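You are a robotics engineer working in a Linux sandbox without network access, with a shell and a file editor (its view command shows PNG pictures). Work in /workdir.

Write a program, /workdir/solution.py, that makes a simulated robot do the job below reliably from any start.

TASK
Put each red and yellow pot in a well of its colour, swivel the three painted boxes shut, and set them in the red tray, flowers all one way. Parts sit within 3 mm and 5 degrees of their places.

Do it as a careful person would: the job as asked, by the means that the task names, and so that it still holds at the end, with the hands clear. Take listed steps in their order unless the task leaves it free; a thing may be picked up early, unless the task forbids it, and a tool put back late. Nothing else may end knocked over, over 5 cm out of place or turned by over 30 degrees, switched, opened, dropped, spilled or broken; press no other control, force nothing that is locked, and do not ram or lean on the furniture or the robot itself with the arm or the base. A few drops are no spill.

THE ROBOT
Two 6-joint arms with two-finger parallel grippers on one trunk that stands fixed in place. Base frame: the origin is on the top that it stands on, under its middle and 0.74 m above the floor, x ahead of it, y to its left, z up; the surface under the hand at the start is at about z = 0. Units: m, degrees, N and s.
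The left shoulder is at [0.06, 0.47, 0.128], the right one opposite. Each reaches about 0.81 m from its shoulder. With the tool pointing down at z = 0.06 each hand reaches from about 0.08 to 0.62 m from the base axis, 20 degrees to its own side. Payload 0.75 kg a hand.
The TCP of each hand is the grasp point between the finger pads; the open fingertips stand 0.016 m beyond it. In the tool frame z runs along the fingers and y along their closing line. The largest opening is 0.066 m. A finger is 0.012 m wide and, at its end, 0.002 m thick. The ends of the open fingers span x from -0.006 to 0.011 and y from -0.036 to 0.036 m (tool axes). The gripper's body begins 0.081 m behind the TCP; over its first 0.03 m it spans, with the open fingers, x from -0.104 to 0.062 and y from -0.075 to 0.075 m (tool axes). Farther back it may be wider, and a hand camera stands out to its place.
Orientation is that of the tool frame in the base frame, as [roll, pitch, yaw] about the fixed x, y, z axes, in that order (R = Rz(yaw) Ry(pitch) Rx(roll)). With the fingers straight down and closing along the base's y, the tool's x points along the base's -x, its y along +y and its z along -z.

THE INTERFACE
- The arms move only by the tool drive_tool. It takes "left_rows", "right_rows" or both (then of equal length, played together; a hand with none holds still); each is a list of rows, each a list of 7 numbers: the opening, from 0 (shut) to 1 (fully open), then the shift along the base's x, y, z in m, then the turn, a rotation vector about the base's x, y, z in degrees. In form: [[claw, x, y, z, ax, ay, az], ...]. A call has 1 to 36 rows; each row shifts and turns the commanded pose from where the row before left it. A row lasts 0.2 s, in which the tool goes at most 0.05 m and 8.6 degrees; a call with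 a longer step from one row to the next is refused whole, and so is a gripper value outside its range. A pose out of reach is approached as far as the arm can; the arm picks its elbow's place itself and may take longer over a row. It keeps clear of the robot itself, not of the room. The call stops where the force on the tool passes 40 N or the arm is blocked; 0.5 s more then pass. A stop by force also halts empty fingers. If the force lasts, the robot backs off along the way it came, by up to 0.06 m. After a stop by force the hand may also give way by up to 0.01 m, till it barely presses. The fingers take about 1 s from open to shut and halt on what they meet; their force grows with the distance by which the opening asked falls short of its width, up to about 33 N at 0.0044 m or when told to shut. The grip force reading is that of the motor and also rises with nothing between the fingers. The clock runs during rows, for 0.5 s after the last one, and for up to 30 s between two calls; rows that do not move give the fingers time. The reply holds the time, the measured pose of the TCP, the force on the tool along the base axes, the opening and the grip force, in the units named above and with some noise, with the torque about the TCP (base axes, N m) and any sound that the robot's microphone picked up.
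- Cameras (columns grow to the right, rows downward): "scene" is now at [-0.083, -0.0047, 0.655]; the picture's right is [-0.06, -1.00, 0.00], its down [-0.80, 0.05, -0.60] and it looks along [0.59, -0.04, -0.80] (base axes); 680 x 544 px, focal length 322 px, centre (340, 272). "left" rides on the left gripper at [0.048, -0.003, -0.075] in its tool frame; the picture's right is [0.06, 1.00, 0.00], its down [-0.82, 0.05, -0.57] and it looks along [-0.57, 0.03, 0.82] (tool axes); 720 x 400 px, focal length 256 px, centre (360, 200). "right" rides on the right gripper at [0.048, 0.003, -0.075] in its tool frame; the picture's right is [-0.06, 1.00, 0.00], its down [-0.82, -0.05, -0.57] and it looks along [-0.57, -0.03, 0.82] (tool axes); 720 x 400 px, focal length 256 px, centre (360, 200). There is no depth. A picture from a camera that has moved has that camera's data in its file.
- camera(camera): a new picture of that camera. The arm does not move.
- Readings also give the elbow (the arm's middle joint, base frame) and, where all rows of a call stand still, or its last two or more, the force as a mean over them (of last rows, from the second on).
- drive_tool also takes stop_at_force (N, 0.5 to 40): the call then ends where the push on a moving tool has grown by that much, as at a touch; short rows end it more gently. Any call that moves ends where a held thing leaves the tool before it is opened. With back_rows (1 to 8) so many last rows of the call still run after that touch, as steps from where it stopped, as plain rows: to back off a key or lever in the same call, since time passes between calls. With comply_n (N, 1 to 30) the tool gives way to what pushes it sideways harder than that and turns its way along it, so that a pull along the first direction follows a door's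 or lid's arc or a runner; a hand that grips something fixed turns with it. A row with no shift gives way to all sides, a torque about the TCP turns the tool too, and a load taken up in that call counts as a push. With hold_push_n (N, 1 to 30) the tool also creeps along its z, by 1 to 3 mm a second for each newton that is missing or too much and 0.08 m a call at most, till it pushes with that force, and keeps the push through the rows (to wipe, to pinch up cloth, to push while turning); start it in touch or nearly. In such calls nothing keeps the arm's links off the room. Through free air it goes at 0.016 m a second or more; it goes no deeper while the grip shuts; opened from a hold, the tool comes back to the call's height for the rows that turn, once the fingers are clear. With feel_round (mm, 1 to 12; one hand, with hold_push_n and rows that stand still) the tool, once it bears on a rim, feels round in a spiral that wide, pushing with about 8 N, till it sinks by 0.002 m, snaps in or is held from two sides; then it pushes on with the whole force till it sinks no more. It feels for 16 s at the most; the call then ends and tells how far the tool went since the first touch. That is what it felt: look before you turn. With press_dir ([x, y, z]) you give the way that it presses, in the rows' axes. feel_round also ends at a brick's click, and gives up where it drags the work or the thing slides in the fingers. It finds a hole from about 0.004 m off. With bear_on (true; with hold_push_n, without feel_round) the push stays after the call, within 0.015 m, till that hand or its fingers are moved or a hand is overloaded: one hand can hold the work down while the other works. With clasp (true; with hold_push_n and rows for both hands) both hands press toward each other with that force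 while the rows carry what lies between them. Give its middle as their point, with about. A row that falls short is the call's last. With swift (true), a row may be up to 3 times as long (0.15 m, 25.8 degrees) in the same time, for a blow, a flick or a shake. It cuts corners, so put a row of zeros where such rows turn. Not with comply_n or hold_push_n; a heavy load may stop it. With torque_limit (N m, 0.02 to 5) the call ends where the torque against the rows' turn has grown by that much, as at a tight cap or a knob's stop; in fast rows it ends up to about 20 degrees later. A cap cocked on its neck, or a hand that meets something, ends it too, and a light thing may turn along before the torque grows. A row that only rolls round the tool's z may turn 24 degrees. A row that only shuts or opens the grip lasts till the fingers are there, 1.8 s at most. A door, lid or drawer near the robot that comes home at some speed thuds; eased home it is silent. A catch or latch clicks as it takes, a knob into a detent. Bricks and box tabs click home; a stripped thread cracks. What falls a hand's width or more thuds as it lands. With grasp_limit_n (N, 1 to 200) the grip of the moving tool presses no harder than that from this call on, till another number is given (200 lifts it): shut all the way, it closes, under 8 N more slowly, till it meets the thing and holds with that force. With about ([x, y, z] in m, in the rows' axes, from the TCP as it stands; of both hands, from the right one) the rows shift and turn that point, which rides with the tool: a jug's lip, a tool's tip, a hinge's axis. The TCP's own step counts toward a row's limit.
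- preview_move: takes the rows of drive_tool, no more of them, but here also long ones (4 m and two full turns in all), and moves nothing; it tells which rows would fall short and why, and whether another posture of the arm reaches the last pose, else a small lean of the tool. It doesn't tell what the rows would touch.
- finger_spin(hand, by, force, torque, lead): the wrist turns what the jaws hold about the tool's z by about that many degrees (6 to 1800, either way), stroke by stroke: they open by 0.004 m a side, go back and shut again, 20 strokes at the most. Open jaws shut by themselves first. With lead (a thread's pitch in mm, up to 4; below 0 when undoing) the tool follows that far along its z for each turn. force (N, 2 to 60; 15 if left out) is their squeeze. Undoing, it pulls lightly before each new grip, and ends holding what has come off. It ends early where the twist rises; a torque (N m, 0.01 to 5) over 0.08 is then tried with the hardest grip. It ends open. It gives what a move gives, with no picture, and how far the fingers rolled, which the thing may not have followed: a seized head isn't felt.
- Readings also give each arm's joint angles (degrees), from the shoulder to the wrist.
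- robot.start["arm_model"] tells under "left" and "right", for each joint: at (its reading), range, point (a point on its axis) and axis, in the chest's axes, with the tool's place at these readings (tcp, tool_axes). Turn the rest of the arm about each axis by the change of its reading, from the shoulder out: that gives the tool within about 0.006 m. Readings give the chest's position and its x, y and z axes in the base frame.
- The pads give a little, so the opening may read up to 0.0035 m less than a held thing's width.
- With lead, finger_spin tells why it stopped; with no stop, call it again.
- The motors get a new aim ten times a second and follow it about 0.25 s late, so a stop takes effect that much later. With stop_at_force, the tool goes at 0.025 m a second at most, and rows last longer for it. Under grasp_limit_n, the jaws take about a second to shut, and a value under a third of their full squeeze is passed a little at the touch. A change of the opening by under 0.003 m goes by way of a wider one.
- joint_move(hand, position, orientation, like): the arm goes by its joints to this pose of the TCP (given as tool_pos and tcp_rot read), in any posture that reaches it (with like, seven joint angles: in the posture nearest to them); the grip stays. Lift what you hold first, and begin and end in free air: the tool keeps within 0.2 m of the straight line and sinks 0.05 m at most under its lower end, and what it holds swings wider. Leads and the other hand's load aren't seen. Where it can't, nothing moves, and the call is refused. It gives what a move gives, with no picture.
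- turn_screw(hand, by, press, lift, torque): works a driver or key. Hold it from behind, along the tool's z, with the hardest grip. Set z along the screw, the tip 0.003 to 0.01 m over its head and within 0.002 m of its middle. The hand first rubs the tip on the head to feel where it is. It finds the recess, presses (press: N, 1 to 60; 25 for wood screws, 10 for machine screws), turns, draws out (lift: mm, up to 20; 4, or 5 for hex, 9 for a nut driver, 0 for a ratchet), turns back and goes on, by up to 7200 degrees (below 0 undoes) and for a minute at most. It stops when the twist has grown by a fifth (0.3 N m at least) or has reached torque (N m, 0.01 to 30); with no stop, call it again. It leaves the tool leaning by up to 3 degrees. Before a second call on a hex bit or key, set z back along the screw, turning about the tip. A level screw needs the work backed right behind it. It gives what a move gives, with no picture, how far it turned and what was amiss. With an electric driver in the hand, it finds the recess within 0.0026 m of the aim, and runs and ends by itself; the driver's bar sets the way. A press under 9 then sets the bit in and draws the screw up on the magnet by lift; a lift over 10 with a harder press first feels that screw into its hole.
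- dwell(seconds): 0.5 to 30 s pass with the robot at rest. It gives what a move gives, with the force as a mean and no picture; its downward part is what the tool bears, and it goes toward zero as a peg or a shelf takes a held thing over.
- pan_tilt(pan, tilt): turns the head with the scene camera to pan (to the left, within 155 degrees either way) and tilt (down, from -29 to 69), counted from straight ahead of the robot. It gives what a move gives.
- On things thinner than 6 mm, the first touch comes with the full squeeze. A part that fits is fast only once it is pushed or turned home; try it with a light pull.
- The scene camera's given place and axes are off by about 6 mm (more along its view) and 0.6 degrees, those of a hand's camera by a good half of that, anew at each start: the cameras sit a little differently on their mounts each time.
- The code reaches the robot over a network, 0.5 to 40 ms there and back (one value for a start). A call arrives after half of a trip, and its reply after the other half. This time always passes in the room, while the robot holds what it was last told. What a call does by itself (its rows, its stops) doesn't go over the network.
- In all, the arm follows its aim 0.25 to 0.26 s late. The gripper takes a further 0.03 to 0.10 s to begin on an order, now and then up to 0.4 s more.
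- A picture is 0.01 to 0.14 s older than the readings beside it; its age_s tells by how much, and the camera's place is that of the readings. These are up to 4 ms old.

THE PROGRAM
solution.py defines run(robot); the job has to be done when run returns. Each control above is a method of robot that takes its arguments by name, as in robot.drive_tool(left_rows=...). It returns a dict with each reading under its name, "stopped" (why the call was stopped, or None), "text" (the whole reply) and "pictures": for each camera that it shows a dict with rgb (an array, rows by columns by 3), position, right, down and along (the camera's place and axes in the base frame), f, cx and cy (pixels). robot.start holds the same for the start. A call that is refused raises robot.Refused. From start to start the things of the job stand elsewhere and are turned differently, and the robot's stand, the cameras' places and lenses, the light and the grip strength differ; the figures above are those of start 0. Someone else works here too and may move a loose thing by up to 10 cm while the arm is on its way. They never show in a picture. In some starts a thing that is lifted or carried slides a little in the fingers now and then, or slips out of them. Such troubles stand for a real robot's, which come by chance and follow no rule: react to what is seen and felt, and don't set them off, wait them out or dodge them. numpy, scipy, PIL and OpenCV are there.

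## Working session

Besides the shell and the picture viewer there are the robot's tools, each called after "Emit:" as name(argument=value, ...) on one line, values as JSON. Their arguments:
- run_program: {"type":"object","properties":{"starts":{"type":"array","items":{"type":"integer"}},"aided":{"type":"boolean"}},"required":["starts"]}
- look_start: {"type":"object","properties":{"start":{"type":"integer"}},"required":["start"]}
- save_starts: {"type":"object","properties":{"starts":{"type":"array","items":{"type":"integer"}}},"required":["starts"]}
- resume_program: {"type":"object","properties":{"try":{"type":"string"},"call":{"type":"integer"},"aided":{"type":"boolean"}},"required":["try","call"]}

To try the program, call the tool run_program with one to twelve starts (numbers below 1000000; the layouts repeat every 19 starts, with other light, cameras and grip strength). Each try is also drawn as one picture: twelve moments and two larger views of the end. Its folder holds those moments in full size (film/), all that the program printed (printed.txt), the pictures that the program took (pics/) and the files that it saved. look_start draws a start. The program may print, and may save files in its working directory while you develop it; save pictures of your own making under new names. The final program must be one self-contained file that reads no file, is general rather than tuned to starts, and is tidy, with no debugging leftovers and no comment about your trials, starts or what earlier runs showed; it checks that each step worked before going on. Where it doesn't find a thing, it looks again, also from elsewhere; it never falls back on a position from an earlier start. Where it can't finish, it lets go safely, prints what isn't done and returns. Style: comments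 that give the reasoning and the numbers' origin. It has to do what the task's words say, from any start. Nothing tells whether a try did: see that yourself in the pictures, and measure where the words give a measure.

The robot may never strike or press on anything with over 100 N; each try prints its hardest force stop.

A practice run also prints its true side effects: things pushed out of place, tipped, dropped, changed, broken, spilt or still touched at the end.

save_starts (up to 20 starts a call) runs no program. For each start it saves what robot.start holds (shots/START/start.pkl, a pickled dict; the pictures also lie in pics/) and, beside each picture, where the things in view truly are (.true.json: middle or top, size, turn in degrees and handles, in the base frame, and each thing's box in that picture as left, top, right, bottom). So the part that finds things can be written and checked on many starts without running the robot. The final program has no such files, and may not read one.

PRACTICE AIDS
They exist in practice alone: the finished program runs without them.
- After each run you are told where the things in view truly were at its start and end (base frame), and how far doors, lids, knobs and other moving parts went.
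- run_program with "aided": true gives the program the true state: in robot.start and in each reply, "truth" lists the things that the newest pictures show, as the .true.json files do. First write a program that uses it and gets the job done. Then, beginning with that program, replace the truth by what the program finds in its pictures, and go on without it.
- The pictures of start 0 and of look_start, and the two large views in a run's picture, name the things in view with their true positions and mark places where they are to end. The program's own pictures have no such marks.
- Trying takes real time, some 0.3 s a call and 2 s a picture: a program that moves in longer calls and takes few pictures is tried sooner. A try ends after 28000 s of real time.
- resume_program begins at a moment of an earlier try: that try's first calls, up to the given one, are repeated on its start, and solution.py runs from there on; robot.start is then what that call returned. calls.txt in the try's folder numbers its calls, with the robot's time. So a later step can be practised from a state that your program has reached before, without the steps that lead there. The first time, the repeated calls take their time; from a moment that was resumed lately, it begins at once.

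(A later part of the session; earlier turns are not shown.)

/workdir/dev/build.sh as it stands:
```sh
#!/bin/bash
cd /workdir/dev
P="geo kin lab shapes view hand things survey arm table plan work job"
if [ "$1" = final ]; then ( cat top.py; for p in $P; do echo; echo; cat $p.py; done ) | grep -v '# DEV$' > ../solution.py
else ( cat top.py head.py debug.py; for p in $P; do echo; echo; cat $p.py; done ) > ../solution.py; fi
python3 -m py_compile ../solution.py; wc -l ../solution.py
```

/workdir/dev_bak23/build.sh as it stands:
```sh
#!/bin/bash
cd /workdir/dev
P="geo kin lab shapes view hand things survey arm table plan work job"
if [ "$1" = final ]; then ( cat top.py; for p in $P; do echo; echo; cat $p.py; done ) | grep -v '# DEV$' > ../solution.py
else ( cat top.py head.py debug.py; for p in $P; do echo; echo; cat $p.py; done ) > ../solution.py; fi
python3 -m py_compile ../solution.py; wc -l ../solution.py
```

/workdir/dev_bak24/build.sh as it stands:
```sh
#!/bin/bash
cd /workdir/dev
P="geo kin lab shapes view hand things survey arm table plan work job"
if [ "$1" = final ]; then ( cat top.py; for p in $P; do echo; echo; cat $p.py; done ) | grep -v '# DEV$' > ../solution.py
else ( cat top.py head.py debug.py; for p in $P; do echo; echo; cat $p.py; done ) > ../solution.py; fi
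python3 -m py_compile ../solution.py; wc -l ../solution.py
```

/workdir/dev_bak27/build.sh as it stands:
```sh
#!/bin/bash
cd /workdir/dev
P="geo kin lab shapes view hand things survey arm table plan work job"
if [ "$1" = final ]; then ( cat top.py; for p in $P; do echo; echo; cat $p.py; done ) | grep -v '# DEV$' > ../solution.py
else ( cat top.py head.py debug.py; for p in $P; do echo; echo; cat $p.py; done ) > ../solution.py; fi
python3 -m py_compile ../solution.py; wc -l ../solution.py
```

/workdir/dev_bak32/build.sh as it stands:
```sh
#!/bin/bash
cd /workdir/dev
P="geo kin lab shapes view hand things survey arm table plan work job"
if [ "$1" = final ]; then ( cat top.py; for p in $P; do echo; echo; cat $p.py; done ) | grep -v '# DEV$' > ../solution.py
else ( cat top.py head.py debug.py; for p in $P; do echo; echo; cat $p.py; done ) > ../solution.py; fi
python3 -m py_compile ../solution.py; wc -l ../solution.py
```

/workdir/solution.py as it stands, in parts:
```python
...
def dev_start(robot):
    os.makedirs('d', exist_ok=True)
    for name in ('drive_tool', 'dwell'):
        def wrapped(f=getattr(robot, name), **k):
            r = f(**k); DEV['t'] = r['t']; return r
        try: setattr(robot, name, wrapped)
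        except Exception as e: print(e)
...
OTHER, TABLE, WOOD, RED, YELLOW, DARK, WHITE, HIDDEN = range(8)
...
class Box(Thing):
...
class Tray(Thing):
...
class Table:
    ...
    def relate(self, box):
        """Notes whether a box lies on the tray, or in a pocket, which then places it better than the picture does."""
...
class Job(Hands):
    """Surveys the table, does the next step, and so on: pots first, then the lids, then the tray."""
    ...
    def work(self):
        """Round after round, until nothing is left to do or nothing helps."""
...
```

```bash
cd /workdir/dev; cat plan.py
```

```text
# ---- Planning ----

HOVER = 0.06            # the first look is from this far above a grip, where a whole box is in view
SHUT = np.radians(2.0)  # a lid counts as shut within this; the task allows 5 degrees
YAWS = np.radians(np.arange(0, 360, 15))
# Where the closed fingers bear on an opened lid: 75 mm from the pivot, at the lid's middle height.
PUSH = np.array([0.030, BOX_HALF[1] + 0.007, 0.030])


class Grip:
    """How a hand takes a thing: the point that its axis passes through, its yaw from the thing's, its lean,
    its opening on the way down, and its lean on letting go. Grips of one family carry the thing alike."""

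    def __init__(self, point, yaw, lean, opening, cost, family, release=None):
        self.point, self.yaw, self.lean, self.opening = np.array(point), yaw, np.radians(lean), opening
        self.release = self.lean if release is None else np.radians(release)
        self.cost, self.family = cost + 0.012 * abs(lean), family

    def pose(self, thing, lean=None):
        R = attitude(thing.yaw + self.yaw, self.lean if lean is None else lean)
        return thing.world(self.point) + 0.0035 * R[:, 2], R        # the pads reach past the point


# A pot is held round its belly, from any side. A box is held across its width, above the tray's rim
# and best a little toward the camera, which then sees the near end and the tray beyond it.
POT_GRIPS = [Grip((0, 0, POT_H / 2), yaw, lean, opening, cost, lean)
             for yaw in YAWS for lean in (0, 12, 24, 34) for opening, cost in ((0.048, 0.0), (0.041, 0.25))]
# To turn a pot, the hand leans both ways as far as its body stays 20 mm clear of the table. A lying pot
# rights itself from 30 degrees on, so a smaller lean will do where room is short.
INVERTED_GRIPS = [Grip((0, 0, POT_H / 2), yaw, lean, 0.048, 0.0, (yaw, lean), release)
                  for yaw in YAWS for lean, release in ((-35, 50), (46, -38))]
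LYING_GRIPS = [Grip((0, 0, POT_R), yaw, lean, 0.052, cost, (yaw, lean), release)
               for yaw, lean, release, cost in ((0.0, -38, 46, 0.0), (0.0, -15, 46, 0.5),
                                                (np.pi, 50, -35, 0.0), (np.pi, 25, -35, 0.5))]
BOX_GRIPS = [Grip((x * np.cos(yaw), 0, z), yaw, lean, opening, a + b + c, (yaw, lean))
             for yaw in (0.0, np.pi) for lean in (0, 10, -10, 20, -20, 32, -32)
             for x, a in ((-0.014, 0.0), (0.0, 0.1), (0.014, 0.15), (-0.028, 0.3))
             for z, b in ((0.0175, 0.0), (0.0235, 0.3)) for opening, c in ((0.063, 0.0), (0.056, 0.2))]


class Move:
    """An arm takes a thing to a target, which may be given relative to an anchor: a box or the tray."""

    def __init__(self, merit, arm, thing, grip, target, anchor):
        self.merit, self.arm, self.thing, self.grip, self.target, self.anchor = merit, arm, thing, grip, target, anchor


def push_path(box, yaw, lean):
    """Poses of the closed fingers, from beside the lid round its arc. The box turns along by
    about a seventh of the way, so the arc goes on beyond shut."""
    R = attitude(yaw, lean)
    angles = np.linspace(box.lid, -0.08 - 0.07 * box.lid, 4 + int(box.lid / 0.11))
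    points = [swivel(PUSH + [0, 0.012, 0], box.lid)] + [swivel(PUSH, angle) for angle in angles]
    return [(box.world(point) + 0.008 * R[:, 2], R) for point in points]


def tipping_path(box, side, yaw):
    """Poses of the open hand, whose one finger bears on a toppled box's lid 9 mm under the top. It follows the arc
    about the bottom's edge, so that the box does not slide, to well past the 34 degrees from which the box falls."""
    touch = np.array([0.0, side * LID_TOP, TOPPLED_TOP - 0.009])
    points = [touch + [0.0, side * 0.008, 0.0]] + [turn([side * a, 0, 0]) @ touch for a in np.radians(range(0, 60, 4))]
    return [(box.world(point - [0.0, side * (LID_TOP + FULL_OPENING) / 2, 0.0]), attitude(yaw)) for point in points]


def sweep(lid):
    """Points that a lid and the fingers behind it pass through in shutting."""
    rim = np.array([(0.052, -0.025), (0.052, 0.0), (0.052, 0.025), (0.0, 0.025), (0.03, 0.05)])
    rim = np.c_[rim, np.full(len(rim), BOX_TOP + 0.003)]
    return np.vstack([swivel(rim, angle) for angle in np.linspace(-0.3, lid, 3 + int(max(lid, 0) / 0.2))])


class Planner:
    """Chooses the hand, grip and places that leave the most room."""

    def __init__(self, table, arms):
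        self.table, self.arms = table, arms
        self.snags = []         # (arm, pose) where a step failed; a new try keeps away from them

    def merits(self, arm, poses, openings, blocks):
        """1 for a pose with room and reach to spare, less for tight ones, minus infinity for impossible ones."""
        tips, turns = np.array([p for p, _ in poses]), np.array([R for _, R in poses])
        yaws = np.arctan2(-turns[:, 0, 1], turns[:, 1, 1])
        twist = np.abs(wrap(yaws - arm.polar(tips)[0]))
        stretch = arm.stretch(tips + HOVER * UP, turns)
        # The scene camera misplaces things by up to 15 mm; the hand must still reach them then.
        possible = (stretch < STRETCH - 0.018) & (twist < 2.75)
        room = np.zeros(len(poses))
        if possible.any():
            hands = np.array([hand_points(opening) for opening in np.broadcast_to(openings, len(poses))[possible]])
            hands = tips[possible, None] + hands @ turns[possible].transpose(0, 2, 1)
            room[possible] = self.table.room(hands, blocks).min(1)
        merit = np.minimum(room / 0.014, 1.0) - 8 * np.maximum(stretch - 0.55, 0) - 0.04 * twist
        for other, (tip, R) in self.snags:
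            if other is arm:
                near = np.linalg.norm((tips - tip)[:, :2], axis=1) < 0.04
                merit -= 0.4 * (near & (np.abs(wrap(yaws - heading(R))) < 0.4))
        return np.where(room > 0.003, merit, -np.inf)

    @staticmethod
    def first_reachable(arm, merits, poses):
        """The best pose that the arm reaches with its wrist well bent, so that it gets there without flipping over."""
        for k in np.argsort(-merits)[:12]:
            if merits[k] == -np.inf:
                break
            angles = [arm.solve(raised(poses[k], by)) for by in (0.0, HOVER)]
            if all(q is not None and abs(q[3]) < 1.3 and q[4] > 0.35 for q in angles):
                return k
        return None

    def grips(self, arm, thing, grips=None):
        """The best grip of each family, with its merit."""
        grips = grips or (POT_GRIPS if thing.round else BOX_GRIPS)
        poses = [grip.pose(thing) for grip in grips]
        blocks = self.table.blocks([thing, self.table.tray] if thing.on_tray else [thing])
        merits = self.merits(arm, poses, [grip.opening for grip in grips], blocks) - [grip.cost for grip in grips]
        best = []
        for family in dict.fromkeys(grip.family for grip in grips):
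            k = self.first_reachable(arm, np.where([grip.family == family for grip in grips], merits, -np.inf), poses)
            if k is not None:
                best.append((merits[k], grips[k]))
        return best

    def move(self, arm, thing, grips, targets, anchor=None):
        """The best move to one of the targets, given as (cost, the thing as it shall stand), or None."""
        blocks = self.table.blocks([thing, anchor]) + (anchor.blocks()[1:] if anchor else [])
        best = None
        for merit, grip in sorted(grips, key=lambda pair: -pair[0]) if targets else []:
            if best and best.merit >= merit + 1:
                break
            poses = [grip.pose(target, grip.release) for _, target in targets]
            merits = merit + self.merits(arm, poses, thing.width + 0.007, blocks) - [cost for cost, _ in targets]
            k = self.first_reachable(arm, merits, poses)
            if k is not None and (best is None or merits[k] > best.merit):
                best = Move(merits[k], arm, thing, grip, targets[k][1], anchor)
        return best

    def into_well(self, arm, pot, grips, box):
        """The pot's foot, which stands 5 mm out of the fingers, ends 2.5 mm down the well. The camera sees
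        the box best along its length."""
        mouth = box.well(pot.colour, BOX_TOP - 0.0025)
        moves = []
        for merit, grip in grips:
            targets = [(0.15 * abs(np.sin(yaw)), pot.moved(mouth, box.yaw + yaw - grip.yaw)) for yaw in YAWS]
            moves.append(self.move(arm, pot, [(merit, grip)], targets, box))
        return best_of(moves)

    def into_box(self, arm, box, point, outward):
        """The best rotation in which the closed fingers reach a point in a well, or None. Their flat ends
        should lie along the outward direction, so that they span the pot's rim."""
        turns = list(itertools.product(YAWS, np.radians([0, 12, 24])))
        poses = [(point, attitude(yaw, lean)) for yaw, lean in turns]
        merits = self.merits(arm, poses, 0.0, self.table.blocks([box]) + box.blocks()[1:])
        k = self.first_reachable(arm, merits - [lean + 0.4 * abs(np.sin(yaw - outward)) for yaw, lean in turns], poses)
        return None if k is None else poses[k][1]

    def into_pocket(self, arm, box, grips):
        """The middle pocket comes first, as on the leaflet; the first box sets the flowers' direction."""
        tray = self.table.tray
        placed = [other for other in self.table.boxes if other is not box and other.pocket is not None]
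        yaws = [yaw for yaw in (tray.yaw, tray.yaw + np.pi)
                if all(np.cos(yaw - other.yaw) > 0 for other in placed if other.seated)]
        free = [index for index in range(3) if all(other.pocket != index for other in placed)]
        targets = [(0.0 if index == 1 else 0.3, box.moved(tray.pocket(index), yaw)) for index in free for yaw in yaws]
        return self.move(arm, box, grips, targets, tray)

    def free_places(self, thing, arms, near=None, wanted=0.05, vacate=False):
        """Free places for a thing within easy reach of these arms, as targets, the best first.
        Unless it is to vacate its present place, that counts as free too."""
        blocks = self.table.blocks([] if vacate else [thing])
        low, high = (self.table.room(CELLS + z * UP, blocks) for z in (0.0, BOX_TOP + 0.003))
        spots = CELLS[::4, ::4].reshape(-1, 3)
        reach = np.array([arm.polar(spots)[1] for arm in arms])
        # Ahead of the shoulders and between them, where the parked arms hide nothing, and well in from the edge.
        good = (spots[:, 0] > 0.07) & (np.abs(spots[:, 1]) < SHOULDER[1]) & (self.table.inland[cell_of(spots)] > 0.08)
        good &= (reach.max(0) < 0.565) & (reach.min(0) > 0.2)
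        spots, reach = spots[good], reach.max(0)[good]
        near = thing.at if near is None else near
        yaws = [0.0] if thing.round else thing.yaw + YAWS
        costs = []
        for yaw in yaws:
            room = low[cell_of(spots[:, None] + thing.skin() @ rz(yaw).T)].min(1)
            if thing.lid > 0.2:
                room = np.minimum(room, 0.012 + high[cell_of(spots[:, None] + sweep(thing.lid) @ rz(yaw).T)].min(1)
                                  + 1.0 * (not thing.filled[RED] or not thing.filled[YELLOW]))
            costs.append(np.where(room > 0.018, 25 * np.maximum(wanted - room, 0) + np.linalg.norm(spots - near, axis=1)
                                  + 6 * np.maximum(reach - 0.51, 0) + 0.05 * abs(wrap(yaw - thing.yaw)), np.inf))
        costs, places = np.array(costs), []
        while len(places) < 40 and costs.min() < np.inf:
            row, k = np.unravel_index(costs.argmin(), costs.shape)
            places.append((costs[row, k], thing.moved(spots[k], yaws[row])))
            alike = np.abs(wrap(np.array(yaws) - yaws[row])) < 0.3
            costs[np.ix_(alike, np.linalg.norm(spots - spots[k], axis=1) < 0.025)] = np.inf
        return places

    def aside(self, thing, usable=lambda arm, place: True, **wishes):
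        """A move to a free place that passes the test for some arm: the same one or, failing that, the other.
        With None for the place, the test tells whether that arm can use any place at all.
        The wishes are those of free_places."""
        grips = {arm: self.grips(arm, thing) for arm in self.arms}
        for hand_over in (False, True):
            moves = []
            for arm in (arm for arm in self.arms if grips[arm]):
                taker = self.arms[1 - self.arms.index(arm)] if hand_over else arm
                if not usable(taker, None):
                    continue
                for cost, place in self.free_places(thing, {arm, taker}, **wishes):
                    turns = [(cost, place.moved(place.at, yaw)) for yaw in YAWS] if thing.round else [(cost, place)]
                    move = self.move(arm, thing, grips[arm], turns)
                    if move and self.supposing(thing, place, lambda: usable(taker, place)):
                        moves.append(move)
                        if sum(other.arm is arm for other in moves) >= 3:
                            break
            if moves:
                return best_of(moves)
        return None

    def turn_up(self, arm, pot):
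        """A quarter turn that ends at a roomy place, where the next one can start."""
        grips = self.grips(arm, pot, LYING_GRIPS if pot.quarters == 1 else INVERTED_GRIPS)
        grips = sorted(grips, key=lambda pair: -pair[0])[:4]
        targets = [(cost, Pot(place.at, pot.colour, pot.quarters - 1, yaw))
                   for cost, place in self.free_places(pot, [arm], wanted=0.09)[:8] for yaw in YAWS] if grips else []
        return self.move(arm, pot, grips, targets)

    def look_down(self, thing, height):
        """The best (arm, pose) with the fingertips at this height from which a box or the tray lies across
        the picture, above the fingers, or None."""
        options, across = [], np.sin if thing is self.table.tray else np.cos
        for arm in self.arms:
            bearing, radius = arm.polar(thing.at)
            tip = thing.at + height * UP - max(radius - 0.645 + height, 0.0) * rz(bearing)[:, 0]
            turns = [(yaw, lean) for yaw in thing.yaw + YAWS[::2] for lean in (0.0, 0.25)]
            back = 0.4 * (height - 0.085)       # the camera looks ahead past the fingertips
            poses = [(tip - (back + 0.06 * lean) * rz(yaw)[:, 0], attitude(yaw, lean)) for yaw, lean in turns]
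            costs = [0.2 * abs(across(yaw - thing.yaw)) + lean for yaw, lean in turns]
            merits = self.merits(arm, poses, FULL_OPENING, self.table.blocks()) - costs
            k = self.first_reachable(arm, merits, poses)
            if k is not None:
                options.append((merits[k], arm, poses[k]))
        return max(options, key=lambda option: option[0])[1:] if options else None

    def look_at(self, spot):
        """The (arm, pose) from which most of a pot at this spot would show past the boxes, or None."""
        pot = ring(0.012, POT_H / 2, 8) + spot
        views = list(itertools.product(YAWS, (0.0, 0.06, 0.12, 0.17), (0.055, 0.08)))
        poses = [(spot + z * UP - back * rz(yaw)[:, 0], attitude(yaw, 0.25 * (back > 0.1))) for yaw, back, z in views]
        options = []
        for arm in self.arms:
            rays = np.array([tip + R @ (arm.mount - TIP) for tip, R in poses])[:, None] - pot
            blocked = np.zeros(rays.shape[:2], bool)
            for z in (0.012, 0.019, BOX_TOP, 0.03, LID_TOP):
                crossings = (pot + rays * (z - POT_H / 2) / rays[..., 2:]) * [1, 1, 0]
                blocked |= gap_to([box.blocks()[int(z > BOX_TOP)] for box in self.table.boxes], crossings) < 0.002
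            costs = 2 * blocked.mean(1) + [back for _, back, _ in views]
            merits = self.merits(arm, poses, FULL_OPENING, self.table.blocks()) - costs
            k = self.first_reachable(arm, merits, poses)
            if k is not None:
                options.append((merits[k], arm, poses[k]))
        return max(options, key=lambda option: option[0])[1:] if options else None

    def supposing(self, thing, place, question):
        """The answer to a question if the thing stood at that place."""
        things = self.table.pots if thing.round else self.table.boxes
        index = things.index(thing)
        things[index], place.pocket, place.on_tray = place, None, False
        try:
            return question()
        finally:
            things[index] = thing

    def push(self, arm, box):
        """The best (merit, arm, yaw, lean) to push a lid shut with, or None."""
        blocks = self.table.blocks([box])
        if self.table.room(box.world(sweep(box.lid)), blocks).min() < 0.008:
            return None
        yaws, options = arm.polar(box.at)[0] + np.radians([0, 45, -45, 90, -90, 135, -135]), []
        for yaw, lean in itertools.product(yaws, np.radians([0, 15, 30])):
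            path = push_path(box, yaw, lean)
            # The hand may sink by 5 mm as it pushes, and must not brush the tray then.
            poses = [raised(pose, -0.005) for pose in path[:1] + path[1::2] + path[-1:]]
            options.append((self.merits(arm, poses, 0.0, blocks).min() - 0.6 * lean, arm, yaw, lean, poses))
        for merit, arm, yaw, lean, poses in sorted(options, key=lambda option: -option[0])[:4]:
            if merit > -np.inf and all(arm.solve(pose) is not None for pose in poses):
                return merit, arm, yaw, lean
        return None

    def tipping(self, arm, box):
        """The best (merit, arm, yaw) to tip a toppled box over with, or None. On which side it has its lid
        shows only from close by, so it needs room to fall both ways."""
        blocks, options = self.table.blocks([box]), []
        landings = [along(rectangle(TOPPLED_HALF + [0.0, out], 0.0), 0.016)[0] for out in (0.02, TOPPLED_TOP)]
        if self.table.room(box.world(np.vstack(landings)), blocks).min() < 0.008:
            return None
        for yaw in (box.yaw, box.yaw + np.pi):
            poses = [pose for side in (-1, 1) for pose in tipping_path(box, side, yaw)[::5]]
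            merit = self.merits(arm, poses, FULL_OPENING, blocks).min()
            if merit > -np.inf and all(arm.solve(pose) is not None for pose in poses):
                options.append((merit, arm, yaw))
        return max(options, key=lambda option: option[0], default=None)


def best_of(moves):
    return max(filter(None, moves), key=lambda move: move.merit, default=None)
```

```bash
cd /workdir/dev; cat arm.py; sed -n 295,316p ../runs/033_start3006/calls.txt | cut -c1-200
```

```text
# ---- The arms ----

DOWN = np.diag([-1.0, 1.0, -1.0])       # the tool pointing down, its camera looking toward +x
FULL_OPENING = 0.066
HAND_LENGTH = 0.216                     # from the fingertips back to the wrist's centre, in the arm model
STRETCH = 0.606                         # from the shoulder to the wrist with the elbow straight, likewise

# A joint stays put until its aim is this far away: its friction over its stiffness, as the readings show it.
PLAY = np.radians([0.28, 0.52, 0.45, 0.12, 0.12, 0.22])
# Gravity bends the joints by so much for each metre that the wrist stands out from the shoulder, likewise.
DROOP = np.radians([0.0, 2.9, 0.7, 0.0, -0.8, 0.0])
# What the calibrated arm model leaves open of the hand's height and tilts: 0.7 mm and a third of a degree.
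SCATTER = np.diag([0.0007, 0.006, 0.006]) ** 2
# Far from where it was calibrated, the model may be off by some 4 mm more in height.
NEW_POSTURE = np.diag(0.004 ** 2 * (np.arange(12) == 8))


class Trouble(Exception):
    """A step did not work out; the caller lets go safely and looks at the table afresh."""


def attitude(yaw, lean=0.0):
    """Tool rotation: the camera looks toward yaw, and the fingers lean that way from the vertical."""
    return rz(yaw) @ turn([0.0, -lean, 0.0]) @ DOWN


def heading(R):
    """The yaw of a hand or a thing, read from its y axis, which stays level when a hand leans."""
    return np.arctan2(-R[0, 1], R[1, 1])


def raised(pose, by):
    return pose[0] + by * UP, pose[1]


class Arm:
    """One arm. Its poses are (point between the fingertips, tool rotation), corrected by what the camera taught."""

    def __init__(self, robot, side):
        self.robot, self.side = robot, side
        self.sign = 1.0 if side == "left" else -1.0
        self.chain = Chain(robot.start["arm_model"][side], np.array(robot.start["chest position"]))
        self.read(robot.start)
        self.claw = self.opening
        # The hand starts out commanded straight down, and hangs a little below that.
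        p, R = self.chain.forward(self.q)
        self.aim = self.chain.inverse(p + 0.004 * UP, attitude(heading(R)) if R[2, 2] < -0.998 else R, self.q)
        self.sag = self.aim - self.q + self.droop(self.q)       # how far the joints rest from their aim, droop aside
        self.forget()
        view = View(robot.start["pictures"][side])
        self.optics = view.axes @ R
        self.mount = locate_mount(view, R.T @ (view.place - p), self.optics, self.opening)
        self.load, self.hold = None, None       # the thing held, and its (R, t) from the fingertips in the tool's axes
        self.parked = False

    def forget(self):
        """Start afresh with what the hand's camera is to teach."""
        self.calibrated, self.setbacks = False, 0
        # Unknown errors of the readings: six joint zeros, then a shift and a turn in the tool's frame.
        # The task gives their effect: some millimetres and 2 to 6 degrees at the fingertips.
        self.error = np.zeros(12)
        self.doubt = np.diag(np.r_[np.radians([0.6, 0.6, 0.6, 2.5, 2.5, 3.0]), [0.002] * 3, [0.007] * 3] ** 2)
        # The arm's base turn and shift against the scene camera's map, which is itself off by 6 mm and 0.6 degrees.
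        self.shift, self.map_doubt = np.zeros(3), np.diag([0.025, 0.008, 0.008]) ** 2

    def read(self, reply):
        """The tool's pose is read more finely than the joints, so they are worked out from it."""
        rough = np.radians(np.array(reply[self.side + "_joint angles"])[[0, 1, 3, 4, 5, 6]])
        R = Rotation.from_euler("xyz", reply[self.side + "_tcp_rot"], degrees=True).as_matrix()
        q = self.chain.inverse(np.array(reply[self.side + "_tool_pos"]), R, rough)
        self.q = rough if q is None else q
        self.opening = reply[self.side + "_opening"]

    def pose(self):
        p, R = self.chain.forward(self.q + self.error[:6])
        return p + R @ (TIP + self.error[6:9]) + self.shift, R @ turn(self.error[9:])

    def solve(self, pose, near=None):
        """Joint readings for a pose, or None if it lies beyond the joints' ranges."""
        R = pose[1] @ turn(-self.error[9:])
        if near is None:
            bearing = self.polar(pose[0])[0]
            near = np.array([-self.sign * bearing, 0.3, 1.5, 0.0, 1.3, self.sign * wrap(heading(R) - bearing)])
        q = self.chain.inverse(pose[0] - self.shift - R @ (TIP + self.error[6:9]), R, near + self.error[:6])
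        if q is None:
            return None
        q = q - self.error[:6]
        margin = np.radians([3, 3, 7, 3, 3, 3])         # a nearly straight elbow cannot be steered finely
        inside = ((q > self.chain.range[:, 0] + margin) & (q < self.chain.range[:, 1] - margin)).all()
        return q if inside and q[4] > 0.2 else None     # a straight wrist would have to flip over

    def angles(self, poses):
        """Joint readings along a way that starts where the arm is, or None."""
        angles = [self.q]
        for pose in poses:
            angles.append(self.solve(pose, angles[-1]))
            if angles[-1] is None:
                return None
        return angles[1:]

    def polar(self, point):
        """Bearing and distance from the shoulder, seen from above."""
        d = point[..., :2] - self.chain.shoulder[:2]
        return np.arctan2(d[..., 1], d[..., 0]), np.linalg.norm(d, axis=-1)

    def stretch(self, tips, turns):
        """Distance from the shoulder to the wrist for these poses."""
        return np.linalg.norm(tips - self.shift - HAND_LENGTH * turns[..., 2] - self.chain.shoulder, axis=-1)

    def droop(self, q):
        p, R = self.chain.forward(q)
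        return DROOP * self.polar(p + (TIP_Z - HAND_LENGTH) * R[:, 2])[1]

    def aim_for(self, q):
        """The aim under which the joints come to rest at q."""
        return q + self.sag - self.droop(q)

    def line(self, a, b, pace, bow=(0.0, 0.0)):
        """Poses from a to b, one for each row, easing in and out. The way runs round the shoulder (its middle
        shifted in bearing and radius by bow), and the wrist turns the way that its range allows."""
        ends = []
        for p, R in (a, b):
            bearing, radius = self.polar(p)
            yaw = bearing + wrap(heading(R) - bearing)
            ends.append(np.r_[bearing, radius, p[2], yaw, rotvec(rz(-yaw) @ R @ DOWN)])
        change = ends[1] - ends[0]
        span = np.abs(change[:3]) + np.pi * np.abs(np.r_[bow, 0.0])
        length = np.linalg.norm(span * [max(ends[0][1], ends[1][1]), 1.0, 1.0])
        count = int(np.ceil(1.3 * max(length / pace, np.linalg.norm(change[3:]) / 0.135, 0.01)))
        even, poses = np.arange(1, count + 1) / count, []
        for s in even - 0.28 * np.sin(2 * np.pi * even) / (2 * np.pi):
            bearing, radius, z, yaw, *tilt = ends[0] + s * change
            bearing, radius = (bearing, radius) + np.sin(np.pi * s) * np.array(bow)
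            flat = self.chain.shoulder[:2] + radius * np.array([np.cos(bearing), np.sin(bearing)])
            poses.append((np.r_[flat, z], rz(yaw) @ turn(tilt) @ DOWN))
        return poses

    def rows(self, aims):
        """drive_tool rows that lead the joints' aim through these angles; a row allows 0.05 m and 8.6 degrees."""
        rows, (p, R) = [], self.chain.forward(self.aim)
        for aim in aims:
            p2, R2 = self.chain.forward(aim)
            shift, spin = p2 - p, np.degrees(rotvec(R2 @ R.T))
            parts = int(max(np.linalg.norm(shift) / 0.049, np.linalg.norm(spin) / 8.5)) + 1
            rows += [[float(v) for v in np.r_[min(self.claw / FULL_OPENING, 1.0), shift / parts, spin / parts]]] * parts
            p, R = p2, R2
        self.aim = aims[-1]
        return rows

    def send(self, rows):
        """Play the rows; raises Trouble if the arm is stopped or loses its load."""
        self.parked = False
        rows = dev_sabotage(self, rows)  # DEV
        for first in range(0, len(rows), 36):
            reply = self.robot.drive_tool(**{self.side + "_rows": rows[first:first + 36]})
            self.read(reply)
            stop = reply["stopped"] or ("out of reach" if "out of reach" in reply["text"] else None)
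            if stop:
                self.aim = self.aim_for(self.q)     # the command ended somewhere unknown, close to where the arm is
                log("STOP", self.side, reply["text"][:400].replace("\n", " | "), self.opening)  # DEV
            if self.load and (stop or self.opening < 0.02):
                self.read(self.robot.dwell(seconds=1.0))        # time for empty fingers to shut
                if not self.holding():
                    load, self.load = self.load, None
                    raise Trouble("the %s slipped out of the %s hand" % (load.name, self.side))
            if stop:
                raise Trouble("the %s arm was stopped: %s" % (self.side, stop))

    def holding(self):
        """The pads give by up to 3.5 mm; a wider reading means that the thing sits askew."""
        return -0.006 < self.opening - self.load.width < 0.003

    def jaws(self, opening):
        self.claw = opening
        self.send(self.rows([self.aim]))

    def drive(self, poses, free=True):
        """Go through the poses. Every joint's aim leads by its play, and is centred again at the end,
        so that the arm does not creep. A free move also shows how far the joints sag."""
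        angles, aims, last, lead = self.angles(poses), [], self.q, np.zeros(6)
        if angles is None:
            raise Trouble("the %s arm cannot reach a pose" % self.side)
        for q in angles:
            moved = np.abs(q - last) > np.radians(0.04)
            lead = np.where(moved, PLAY * np.sign(q - last), lead)
            last = np.where(moved, q, last)
            aims.append(self.aim_for(last) + lead)
        far = np.abs(last - self.q).max() > 0.2
        self.send(self.rows(aims + [aims[-1], aims[-1] - lead]))
        log("  drive %d" % len(poses), (self.pose()[0] - poses[-1][0]) * 1000, np.degrees(last - self.q), "sag", np.degrees(self.sag))  # DEV
        if free:
            # After a long way the miss is mostly a change of sag; after a short one it is mostly chance.
            self.sag = self.sag + (0.8 if far else 0.35) * np.clip(last - self.q, -0.03, 0.03)

    def go(self, pose, pace=0.02, free=True):
        self.drive(self.line(self.pose(), pose, pace), free)

    def trim(self, pose, tolerance):
        """Bring the fingertips within the tolerance of a pose close by. The big joints jump by 2 mm
        once they move at all, so the last millimetres are made by tilting the wrist."""
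        for _ in range(4):
            tip, R = self.pose()
            miss, twist = pose[0] - tip, wrap(heading(pose[1]) - heading(R))
            miss[:2] += self.slope()[:2] * miss[2]       # as it will be after a dip to that height
            tilt = np.linalg.norm(rotvec(rz(twist) @ R @ pose[1].T))
            if abs(miss[2]) > 0.0022 or np.linalg.norm(miss[:2]) > 0.0035 or tilt > 0.025:
                self.go(pose, 0.008)
            elif max(np.linalg.norm(miss[:2]), abs(twist) * BOX_HALF[0]) > tolerance:
                lever = HAND_LENGTH * R[:, 2]
                swing = np.cross(lever, miss * [1, 1, 0]) / HAND_LENGTH ** 2
                self.drive([(tip + np.cross(swing, lever), rz(twist) @ turn(swing) @ R)])
            else:
                break

    def slope(self):
        """The fingertips' way per metre of descent if the shoulder alone moves."""
        way = np.cross(self.chain.jacobian(self.q + self.error[:6])[3:, 1], self.pose()[0] - self.chain.shoulder)
        return way / -way[2]

    def dip(self, z):
        """Down to this height by the shoulder alone. A straight line strays by 2 mm, as the joints break loose
        one after another; the arc of one joint keeps true, unless a jerk shakes the wrist loose. So the arm
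        first rests for four rows, and then sinks by half a millimetre a row."""
        step = (z - self.pose()[0][2]) / self.chain.jacobian(self.q + self.error[:6])[2, 1]
        goal = self.aim_for(self.q)[1] + np.sign(step) * PLAY[1] + step
        aims = np.tile(self.aim, (25, 1))
        aims[:, 1] += (goal - self.aim[1]) * np.clip(np.arange(-3, 22) / 20, 0.0, 1.0)
        before = self.q  # DEV
        self.send(self.rows(aims))
        log("dip", np.degrees(self.q - before), "%.1f" % np.degrees(step))  # DEV

    def points(self):
        """The outside of the hand and of what it holds, from the fingertips in the tool's axes."""
        points = hand_points(max(self.opening, self.claw))
        if self.load:
            points = np.vstack([points, self.load.skin() @ self.hold[0].T + self.hold[1]])
        return points

    def see(self):
        """A picture with the fingers and their load blanked out. It also shows how the load sits."""
        tip, R = self.pose()
        picture = self.robot.camera(camera=self.side)["pictures"][self.side]
        view = View(picture, tip + R @ (self.mount - TIP), self.optics @ R.T)
        dev_picture(self, view, picture)  # DEV
        for side in (-1, 1):
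            view.hide(view.pixel((finger_outline(self.opening, side) - self.mount) @ self.optics.T), 4)
        if self.load:
            self.follow_load(view)
            for solid in self.load.solids():
                pixels = view.pixel((solid @ self.hold[0].T + self.hold[1] + TIP - self.mount) @ self.optics.T)
                view.hide(pixels[hull(pixels)], 3)
        return view

    def follow_load(self, view):
        """A held thing can slide along the pads and pivot between them, but hardly move otherwise."""
        def held(x):
            return turn(x[3:6]) @ self.hold[0], turn(x[3:6]) @ self.hold[1] + x[:3]

        def pose(x):
            R, t = held(x)
            return self.optics @ R, self.optics @ (t + TIP - self.mount), x[6]

        guess = np.r_[np.zeros(6), self.load.lid]
        spread = np.diag([0.004, 0.0008, 0.004, 0.06 if self.load.round else 0.012, 0.12, 0.01, 0.02]) ** 2
        # The wide search finds a load that has slid, but may also catch on the painted ring behind a pot.
        fits = [Fit(view, self.load.edges, pose, guess, spread, wide + (6, 4, 2.5, 2)) for wide in ((), (24, 16, 10))]
        fit = max(fits, key=lambda fit: fit.merit - fit.surprise)
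        dev_fit("hold " + self.load.name, view, self.load.edges, pose, fit, fit.x * [1000, 1000, 1000, 57.3, 57.3, 57.3, 57.3])  # DEV
        if fit.share > 0.4:
            self.hold, self.load.lid = held(fit.x), fit.x[6]

    def measure(self, view, guesses, level, again=False):
        """The thing as this picture shows it near the best of the guesses, or None. If it stands level, its size
        and slant in the picture also tell the hand's true height and tilt, which refines the arm's errors.
        When it is seen again, a few edges will do, and what they leave open stays as it was guessed."""
        tip, R = self.pose()
        effect = np.c_[self.chain.jacobian(self.q + self.error[:6]), block_diag(R, R)][2:5]

        def pose(x, z):
            """x holds the thing's x, y, yaw and lid, then the errors of the hand's height and tilts."""
            correction = turn([x[5], x[6], 0.0])
            axes = view.axes @ correction.T
            place = tip + x[4] * UP + correction @ (view.place - tip)
            return axes @ rz(x[2]), axes @ (np.r_[x[:2], z] - place), x[3]

        def attempt(thing, doubt):
            expected = effect @ doubt @ effect.T + SCATTER if level else np.diag([0.008, 0.12, 0.12]) ** 2
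            spread = block_diag(np.diag([0.008, 0.008, thing.yaw_spread, 0.06]) ** 2, expected)
            guess = np.r_[thing.at[:2], thing.yaw, thing.lid, 0.0, 0.0, 0.0]
            fit = Fit(view, thing.edges, functools.partial(pose, z=thing.at[2]), guess, spread, (12, 8, 5, 3, 2))
            # What is less likely has to fit clearly better. A thing seen again is expected within about 2 mm.
            handicap = thing.handicap + 0.12 * fit.sought * (doubt is not self.doubt)
            handicap += again * np.sum((fit.x[:2] - guesses[0].at[:2]) ** 2) / 0.002 ** 2
            return fit.merit - handicap, fit, thing, doubt, expected

        attempts = [attempt(thing, self.doubt) for thing in guesses]
        # Only a first look may doubt the hand's height; the few edges of a later one would fit a wrong height too.
        if level and not again and max(fit.share for _, fit, *_ in attempts[:2]) < 0.88:
            attempts += [attempt(thing, self.doubt + NEW_POSTURE) for thing in guesses]
        _, fit, thing, doubt, expected = max(attempts, key=lambda entry: entry[0])
        # If only parallel edges have caught, the thing may lie anywhere along them: seek the edges that run across.
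        variances, ways = np.linalg.eigh(fit.covariance[:2, :2])
        if not again and fit.found and variances[1] > 0.004 ** 2:
            places = [np.r_[fit.x[:2] + step * ways[:, 1], thing.at[2]] for step in np.arange(-0.024, 0.025, 0.004)]
            slid = [attempt(thing.moved(place, *fit.x[2:4]), doubt) for place in places]
            attempts += [entry for entry in slid if np.trace(entry[1].covariance[:2, :2]) < 0.0015 ** 2]
            _, fit, thing, doubt, expected = max(attempts, key=lambda entry: entry[0])
            log("  slid")  # DEV
        dev_fit(thing.name + "-Q" * getattr(thing, "quarters", 0) + "-L" * (doubt is not self.doubt), view, thing.edges, functools.partial(pose, z=thing.at[2]), fit, np.r_[fit.x * [1000, 1000, 57.3, 57.3, 1000, 57.3, 57.3], np.sqrt(np.diag(fit.covariance))[:3] * [1000, 1000, 57.3]])  # DEV
        # A calibrated arm is never 15 mm off in height; such a fit has taken the thing for something else.
        mistaken = level and self.calibrated and abs(fit.x[4]) > 0.015
        if mistaken or fit.share < thing.least_share or fit.found < (8 if again else 15):
            return None
        # A Kalman step on the arm's errors. The larger the correction, the better the fit has to be.
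        if level and not thing.round and fit.found >= 25 and fit.share > 0.65 + 20 * abs(fit.x[4]):
            gain = doubt @ effect.T @ np.linalg.inv(expected)
            self.error = self.error + gain @ fit.x[4:]
            self.doubt = doubt - gain @ (expected - fit.covariance[4:, 4:]) @ gain.T
            self.relocate(view)
        turned, at, lid = fit.pose
        seen = thing.moved(view.place + view.axes.T @ at, heading(view.axes.T @ turned), lid)
        seen.turn = view.axes.T @ turned
        seen.share = fit.share  # DEV
        return seen

    def relocate(self, view):
        """Give the view the camera's place according to what is now known of the arm."""
        tip, R = self.pose()
        view.place, view.axes = tip + R @ (self.mount - TIP), self.optics @ R.T

    def register(self, view, seen, known):
        """Draw the arm's idea of the table toward the scene camera's, by a thing that both have seen,
        so that obstacles are where the map has them. Returns the thing seen, in the new terms."""
        effect = np.c_[np.cross(self.chain.axes[0], seen.at - self.chain.shoulder)[:2], np.eye(2)]
        self.map_doubt = self.map_doubt + np.diag([0.0, 0.002, 0.002]) ** 2     # the two maps differ in scale too
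        expected, miss = effect @ self.map_doubt @ effect.T + np.eye(2) * 0.0025 ** 2, (known.at - seen.at)[:2]
        if miss @ np.linalg.solve(expected, miss) > 3.5 ** 2:                    # it has been moved meanwhile
            return seen
        gain = self.map_doubt @ effect.T @ np.linalg.inv(expected)
        change, place, axes = gain @ miss, view.place, view.axes
        self.error[0] += change[0]
        self.shift[:2] += change[1:]
        self.map_doubt = self.map_doubt - gain @ effect @ self.map_doubt
        self.relocate(view)
        swing = view.axes.T @ axes
        seen.at, seen.turn = view.place + swing @ (seen.at - place), swing @ seen.turn
        seen.yaw = heading(seen.turn)
        return seen
295 547.5 s drive_tool
296 549.2 s drive_tool
297 554.7 s drive_tool
298 554.8 s camera
299 561.8 s drive_tool
300 561.8 s camera
301 563.7 s drive_tool
302 563.7 s camera
303 565.0 s drive_tool
304 566.1 s drive_tool
305 567.6 s drive_tool
306 567.7 s camera
307 569.2 s drive_tool
308 573.5 s drive_tool
309 575.0 s dwell
310 579.6 s drive_tool
311 579.6 s camera
312 592.3 s drive_tool
313 592.4 s camera
314 596.9 s drive_tool
315 597.0 s camera
316 613.9 s drive_tool
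```

```bash
cd /workdir/runs/033_start3006; grep -E "SURVEY|STEP|TROUBLE" log.txt | tail -22 | cut -c1-260; cat printed.txt | tail; cat ../../dev/exp_wedge.py; cat ../../dev/l.sh; cat ../../dev/s.sh
```

```text
 1032 TROUBLE the box is not where it was 
 1035 SURVEY #171 cpu 276 b(181,343,160,l-0RYST|1.00 0.94) b(158,279,160,l-0RYST|1.00 0.97) b(511,347,-125,l23RY|0.81 0.47) r(318,311|1.00 0.74) t(181,343,-20|0.00 0.00)
 1035 STEP calibrate left
 1046 TROUBLE the box is not where it was 
 1049 SURVEY #173 cpu 285 b(181,343,160,l-0RYST|1.00 0.94) b(158,279,160,l-0RYST|1.00 0.97) b(516,358,-133,l8RY|0.79 0.54) r(317,311|1.00 0.74) t(181,343,-20|0.00 0.00)
 1049 STEP calibrate left
 1063 SURVEY #175 cpu 292 b(181,343,160,l-0RYST|1.00 0.94) b(158,279,160,l-0RYST|1.00 0.97) b(511,346,-124,l23RY|0.81 0.46) r(317,311|1.00 0.74) t(181,343,-20|0.00 0.00)
 1063 STEP carry_aside left box (511,346)->(452,368) merit 0.95 grip x14 z18 yaw 180 lean 0 open 63
 1074 TROUBLE the box is not where it was 
 1077 SURVEY #177 cpu 295 b(181,343,160,l-0RYST|1.00 0.94) b(158,279,160,l-0RYST|1.00 0.97) b(512,348,-125,l21RY|0.82 0.47) r(317,311|1.00 0.74) t(181,343,-20|0.00 0.00)
 1077 STEP carry_aside left box (512,348)->(452,352) merit 0.99 grip x-14 z18 yaw 0 lean 0 open 63
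 1085 TROUBLE the box is not where it was 
 1090 SURVEY #179 cpu 304 b(181,343,160,l-0RYST|1.00 0.94) b(158,279,160,l-0RYST|1.00 0.97) b(512,346,-124,l23RY|0.81 0.45) r(317,311|1.00 0.74) t(181,343,-20|0.00 0.00)
 1090 STEP carry_aside left box (512,346)->(452,368) merit 0.55 grip x14 z18 yaw 180 lean 0 open 63
 1102 TROUBLE the box is not where it was 
 1105 SURVEY #181 cpu 306 b(181,343,160,l-0RYST|1.00 0.94) b(158,279,160,l-0RYST|1.00 0.97) b(512,347,-124,l22RY|0.83 0.49) r(317,311|1.00 0.74) t(181,343,-20|0.00 0.00)
 1105 STEP carry_aside left box (512,347)->(452,352) merit 0.50 grip x-14 z18 yaw 0 lean 0 open 63
 1112 TROUBLE the box is not where it was 
 1118 SURVEY #183 cpu 315 b(181,343,160,l-0RYST|1.00 0.94) b(158,279,160,l-0RYST|1.00 0.97) b(512,347,-124,l23RY|0.81 0.47) r(317,311|1.00 0.74) t(181,343,-20|0.00 0.00)
 1118 STEP calibrate left
 1129 TROUBLE the box is not where it was 
 1132 SURVEY #185 cpu 317 b(181,343,160,l-0RYST|1.00 0.94) b(158,279,160,l-0RYST|1.00 0.97) b(513,348,-125,l21RY|0.82 0.47) r(318,311|1.00 0.74) t(181,343,-20|0.00 0.00)
Setback: the box is not where it was
Setback: the box is not where it was
Setback: the box is not where it was
Setback: the box is not where it was
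Setback: the box is not where it was
Setback: the box is not where it was
Setback: the box is not where it was
Setback: the box is not where it was
Setback: the box is not where it was
Not done: 1 lid(s) not shut; 1 box(es) not in the tray


OFFSET = 0.0048
Job.lid_step = lambda self: (_ for _ in ()).throw(SystemExit)


def run(robot):
    dev_start(robot)
    job = Job(robot)
    try:
        job.work()
    except SystemExit:
        pass
    print(job.undone())
#!/bin/bash
# l.sh RUN t0 t1 [drive]: the log between two times
awk -v a=$2 -v b=$3 '$1>=a && $1<=b' /workdir/runs/$1/log.txt | ( [ -n "$4" ] && cat || grep -v "  drive" ) | sed -E 's/ +/ /g; s/ z \[.*//' | cut -c1-${W:-200}
#!/bin/bash
# one line per run: steps and troubles
for d in "$@"; do echo "== $d: $(grep -E 'STEP|TROUBLE|ON RIM|LOOK ELSE|SABOTAGE' /workdir/runs/$d/log.txt | sed -E 's/^ *([0-9]+) STEP ([a-z_]+) (left|right)? ?.*/\2/; s/^ *([0-9]+) (TROUBLE|LOOK ELSEWHERE) (.*)/[t\1 \3]/; s/^ *([0-9]+) ON RIM.*/RIM\1/; s/^ *([0-9]+) SABOTAGE.*/DROP\1/' | cut -c1-70 | tr '\n' ' ')"; done
```

```bash
cd /workdir/runs/033_start3006; grep -E "SURVEY|STEP|TROUBLE" log.txt | awk '$1>=490 && $1<=620' | cut -c1-260; cat ../../dev/survey.py
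```

```text
  513 SURVEY #96 cpu 88 b(379,127,89,l-0RYST|1.00 0.94) b(311,127,89,l-0RYS|1.00 0.97) b(427,-184,-26,l0RYS|1.00 0.99) t(379,127,-91|0.00 0.00)
  513 STEP look_over left 
  524 SURVEY #98 cpu 91 b(379,127,89,l-0RYST|1.00 0.94) b(311,127,89,l-0RYST|1.00 0.97) b(427,-184,-26,l0RYS|1.00 0.99) t(379,127,-91|0.00 0.00)
  524 STEP carry_aside right box (427,-184)->(228,0) merit 1.62 grip x-14 z18 yaw 0 lean 0 open 63
  555 SURVEY #103 cpu 96 b(379,127,89,l-0RYST|1.00 0.94) b(311,127,89,l-0RYST|1.00 0.97) b(227,2,-27,l0RYS|1.00 0.67) t(379,127,-91|0.00 0.00)
  555 STEP seat left box (227,2)->(447,126) merit 1.01 grip x-14 z18 yaw 0 lean 0 open 63
  575 TROUBLE the box slipped out of the left hand 
  580 SURVEY #107 cpu 105 b(379,127,89,l-0RYST|1.00 0.94) b(311,127,89,l-0RYST|1.00 0.97) b(390,9,18,l0RYS|0.80 0.54) t(379,127,-91|0.00 0.00)
  580 STEP look_over left 
  597 SURVEY #109 cpu 116 b(379,127,89,l-0RYST|1.00 0.94) b(311,127,89,l-0RYST|1.00 0.97) b(389,9,18,l0RYS|0.80 0.57) t(379,127,-91|0.00 0.00)
  597 STEP seat left box (389,9)->(447,126) merit 0.62 grip x-14 z18 yaw 180 lean 0 open 63
  616 TROUBLE the box is not where it was 
# ---- Finding things on the table ----

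# The table is mapped in cells of 4 mm, as far as the arms reach and the leaflets stand.
CELL = 0.004
MAP_X, MAP_Y = np.arange(-0.06, 0.92, CELL), np.arange(-0.72, 0.72, CELL)
CELLS = np.stack(np.meshgrid(MAP_X, MAP_Y, [0.0], indexing="ij"), -1)[:, :, 0]
LEVEL = 0.02                    # height of one layer of the obstacle map
LEAFLET_LEAN = 0.5              # the leaflets recede by 0.6 m per metre of height; a little less is assumed


def cell_of(points):
    return (np.clip(np.rint((points[..., 0] - MAP_X[0]) / CELL), 0, len(MAP_X) - 1).astype(int),
            np.clip(np.rint((points[..., 1] - MAP_Y[0]) / CELL), 0, len(MAP_Y) - 1).astype(int))


def distance_to(mask):
    return cv2.distanceTransform((~mask).astype(np.uint8), cv2.DIST_L2, 5) * CELL


def find_backdrop(view):
    """Cells behind the foot of a leaflet or the wall: there the table is covered over at least
    0.12 by 0.26 m, which is more than any part of the job covers."""
    covered = (view.labels(view.project(CELLS)) != TABLE) & (CELLS[..., 0] > 0.3)
    size = (int(0.26 / CELL) | 1, int(0.12 / CELL) | 1)
    core = cv2.blur(covered.astype(np.float32), size) > 0.985
    return covered & (cv2.dilate(core.astype(np.uint8), np.ones(size[::-1], np.uint8)) > 0)


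def swept(view):
    """Cells where no pot stands, because it would cover cloth that the picture shows."""
    return cv2.blur((view.labels(view.project(CELLS + [0, 0, POT_H / 2])) == TABLE).astype(np.float32), (5, 5)) > 0.2


def peaks(ratings, spots, apart, count):
    """Indices of the best-rated spots that lie apart from each other."""
    chosen, ratings = [], ratings.copy()
    while len(chosen) < count and len(ratings) and ratings.max() > 0:
        chosen.append(ratings.argmax())
        ratings[np.linalg.norm(spots - spots[chosen[-1]], axis=1) < apart] = 0
    return chosen


def spots_showing(view, allowed, classes, z, radius, share, step):
    """Allowed cells round which, at this height, at least the given share has these colours."""
    shown = among(view.labels(view.project(CELLS + [0, 0, z])), classes).astype(np.float32)
    good = allowed & (cv2.blur(shown, (int(2 * radius / CELL) | 1,) * 2) >= share)
    return CELLS[::step, ::step][good[::step, ::step]]


def polish(view, thing, radius, turn_range):
    """The best-rated place and turn near those of the thing, and that rating."""
    spots = grid(thing.at, radius, radius / 4, thing.at[2])
    turns = np.linspace(-turn_range, turn_range, 7 if turn_range else 1)
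    ratings, yaws = search(view, thing.probes(view.fringe()), spots, thing.yaw + turns)
    best = ratings > ratings.max() - 0.02
    return thing.moved(spots[best].mean(0), yaws[best].mean()), ratings.max()


def likely(view, thing, radius, turn_range, count):
    """Several well-rated places and turns near those of the thing, as (rating, thing), the best first."""
    spots = grid(thing.at, radius, 0.004, thing.at[2])
    turns = [0.0] if thing.round else np.linspace(-turn_range, turn_range, 5 + 2 * int(turn_range / 0.1))
    ratings, yaws = search(view, thing.probes(view.fringe()), spots, thing.yaw + np.array(turns))
    return [(ratings[k], thing.moved(spots[k], yaws[k])) for k in peaks(ratings, spots, 0.006, count)]


def settle(view, thing):
    """The thing with its edges fitted to the scene picture, and the share of them that fit."""
    def pose(x):
        return view.axes @ rz(x[2]), view.axes @ (np.r_[x[:2], thing.at[2]] - view.place), x[3]

    fit = Fit(view, thing.edges, pose, np.r_[thing.at[:2], thing.yaw, thing.lid],
              np.diag([0.004, 0.004, 0.08, 0.1]) ** 2, (3, 2, 1.5, 1.5))
    return thing.moved(np.r_[fit.x[:2], thing.at[2]], wrap(fit.x[2]), fit.x[3]), fit.share


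def find_boxes(view, allowed, lids, count):
    """Up to so many boxes, with their lids near one of these angles. Colours propose them and edges confirm them;
    the limits allow for a box that is a third hidden."""
    near_wood = among(view.labels(view.project(CELLS + [0, 0, BOX_TOP])), PALE).astype(np.float32)
    allowed = allowed & (cv2.blur(near_wood, (15, 15)) > 0.12)
    spots = spots_showing(view, allowed, set(VISIBLE) - {TABLE}, BOX_TOP, 0.014, 0.75, 2)
    found = []
    for lid in lids if len(spots) else []:
        ratings, yaws = search(view, box_probes(lid, view.fringe()), spots, np.radians(np.arange(0, 360, 7.5)))
        for k in peaks(ratings, spots, 0.03, 7):
            box, _ = polish(view, Box(spots[k], yaws[k], lid), 0.006, 0.1)
            box, rating = polish(view, box, 0.003, 0.04)
            if rating > 0.62:
                box, box.share = settle(view, box.facing(view))
                box.rating = rating
                # A lid alone passes for a shut box, so an open one is credited with its larger area.
                if box.share > 0.42:
                    found.append(((rating - 0.5) * box.share * (1 + np.clip(box.lid, 0, 1.2)), box))
    boxes = []
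    for _, box in sorted(found, key=lambda pair: -pair[0]):
        middles = np.array([block[0] for block in box.blocks()])
        if len(boxes) < count and all(gap_to(other.blocks(), middles).min() > 0.012 for other in boxes):
            boxes.append(box)
    return boxes


def find_tray(view, allowed):
    """The tray, or None. It is the only large red thing, so a weak rating will do."""
    spots = spots_showing(view, allowed, (RED,), TRAY_TOP, 0.08, 0.08, 2)
    if not len(spots):
        return None
    ratings, yaws = search(view, tray_probes(view.fringe()), spots, np.radians(np.arange(-90, 90, 5)))
    tray, rating = polish(view, Tray(spots[ratings.argmax()], yaws[ratings.argmax()]), 0.008, 0.06)
    return settle(view, tray)[0] if rating > 0.45 else None


def find_pots(view, allowed, colour):
    """Everything that looks like a pot of this colour, the likeliest first."""
    spots = spots_showing(view, allowed, (colour,), POT_H / 2, 0.012, 0.2, 1)
    pots = []
    for k in peaks(rate(view, pot_probes(colour), spots, 0.0), spots, 0.026, 8):
        pot, rating = polish(view, Pot(spots[k], colour), 0.004, 0.0)
        pot, pot.share = settle(view, pot)
        pot.rating = rating
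        if rating > 0.3:
            pots.append(pot)
    return sorted(pots, key=lambda pot: -pot.rating)


def gap_to(blocks, points):
    """Distance of each point from the nearest block; below zero inside one."""
    gap = np.full(points.shape[:-1], 1.0)
    for middle, yaw, half, rounding, top in blocks:
        beyond = np.abs((points[..., :2] - middle[:2]) @ rz(yaw)[:2, :2]) - half
        flat = np.hypot(*np.moveaxis(np.maximum(beyond, 0), -1, 0)) + np.minimum(beyond.max(-1), 0) - rounding
        gap = np.minimum(gap, np.maximum(flat, points[..., 2] - top))
    return gap
```

```bash
cd /workdir/dev; cat > exp_topple.py <<'EOF'


def run(robot):
    dev_start(robot)
    robot.start["pictures"] = {s: robot.camera(camera=s)["pictures"][s] for s in ("left", "right")}
    job = Job(robot)
    table = job.table
    for arm in job.arms: arm.parked = True
    table.tray = Tray([0.379, 0.127, 0.0], np.radians(-91))
    def full(at, yaw):
        b = Box(at, np.radians(yaw)); b.filled = {RED: True, YELLOW: True}; b.shut = True
        return b
    table.boxes = [full([0.379, 0.127, 0], 89), full([0.311, 0.127, 0], 89)]
    for b in table.boxes:
        table.relate(b); b.seated = b.confirmed = True
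    table.unseen = [full([0.227, 0.002, 0], -27)]
    table.mishaps = [np.array([0.39, 0.056, 0.0])]
    job.work()
    undone = ["%d %s" % item for item in job.undone()]
    print("Not done: " + "; ".join(undone) if undone else "Done.")
EOF
./build.sh; cat exp_topple.py >> ../solution.py
```

```text
2544 ../solution.py
```

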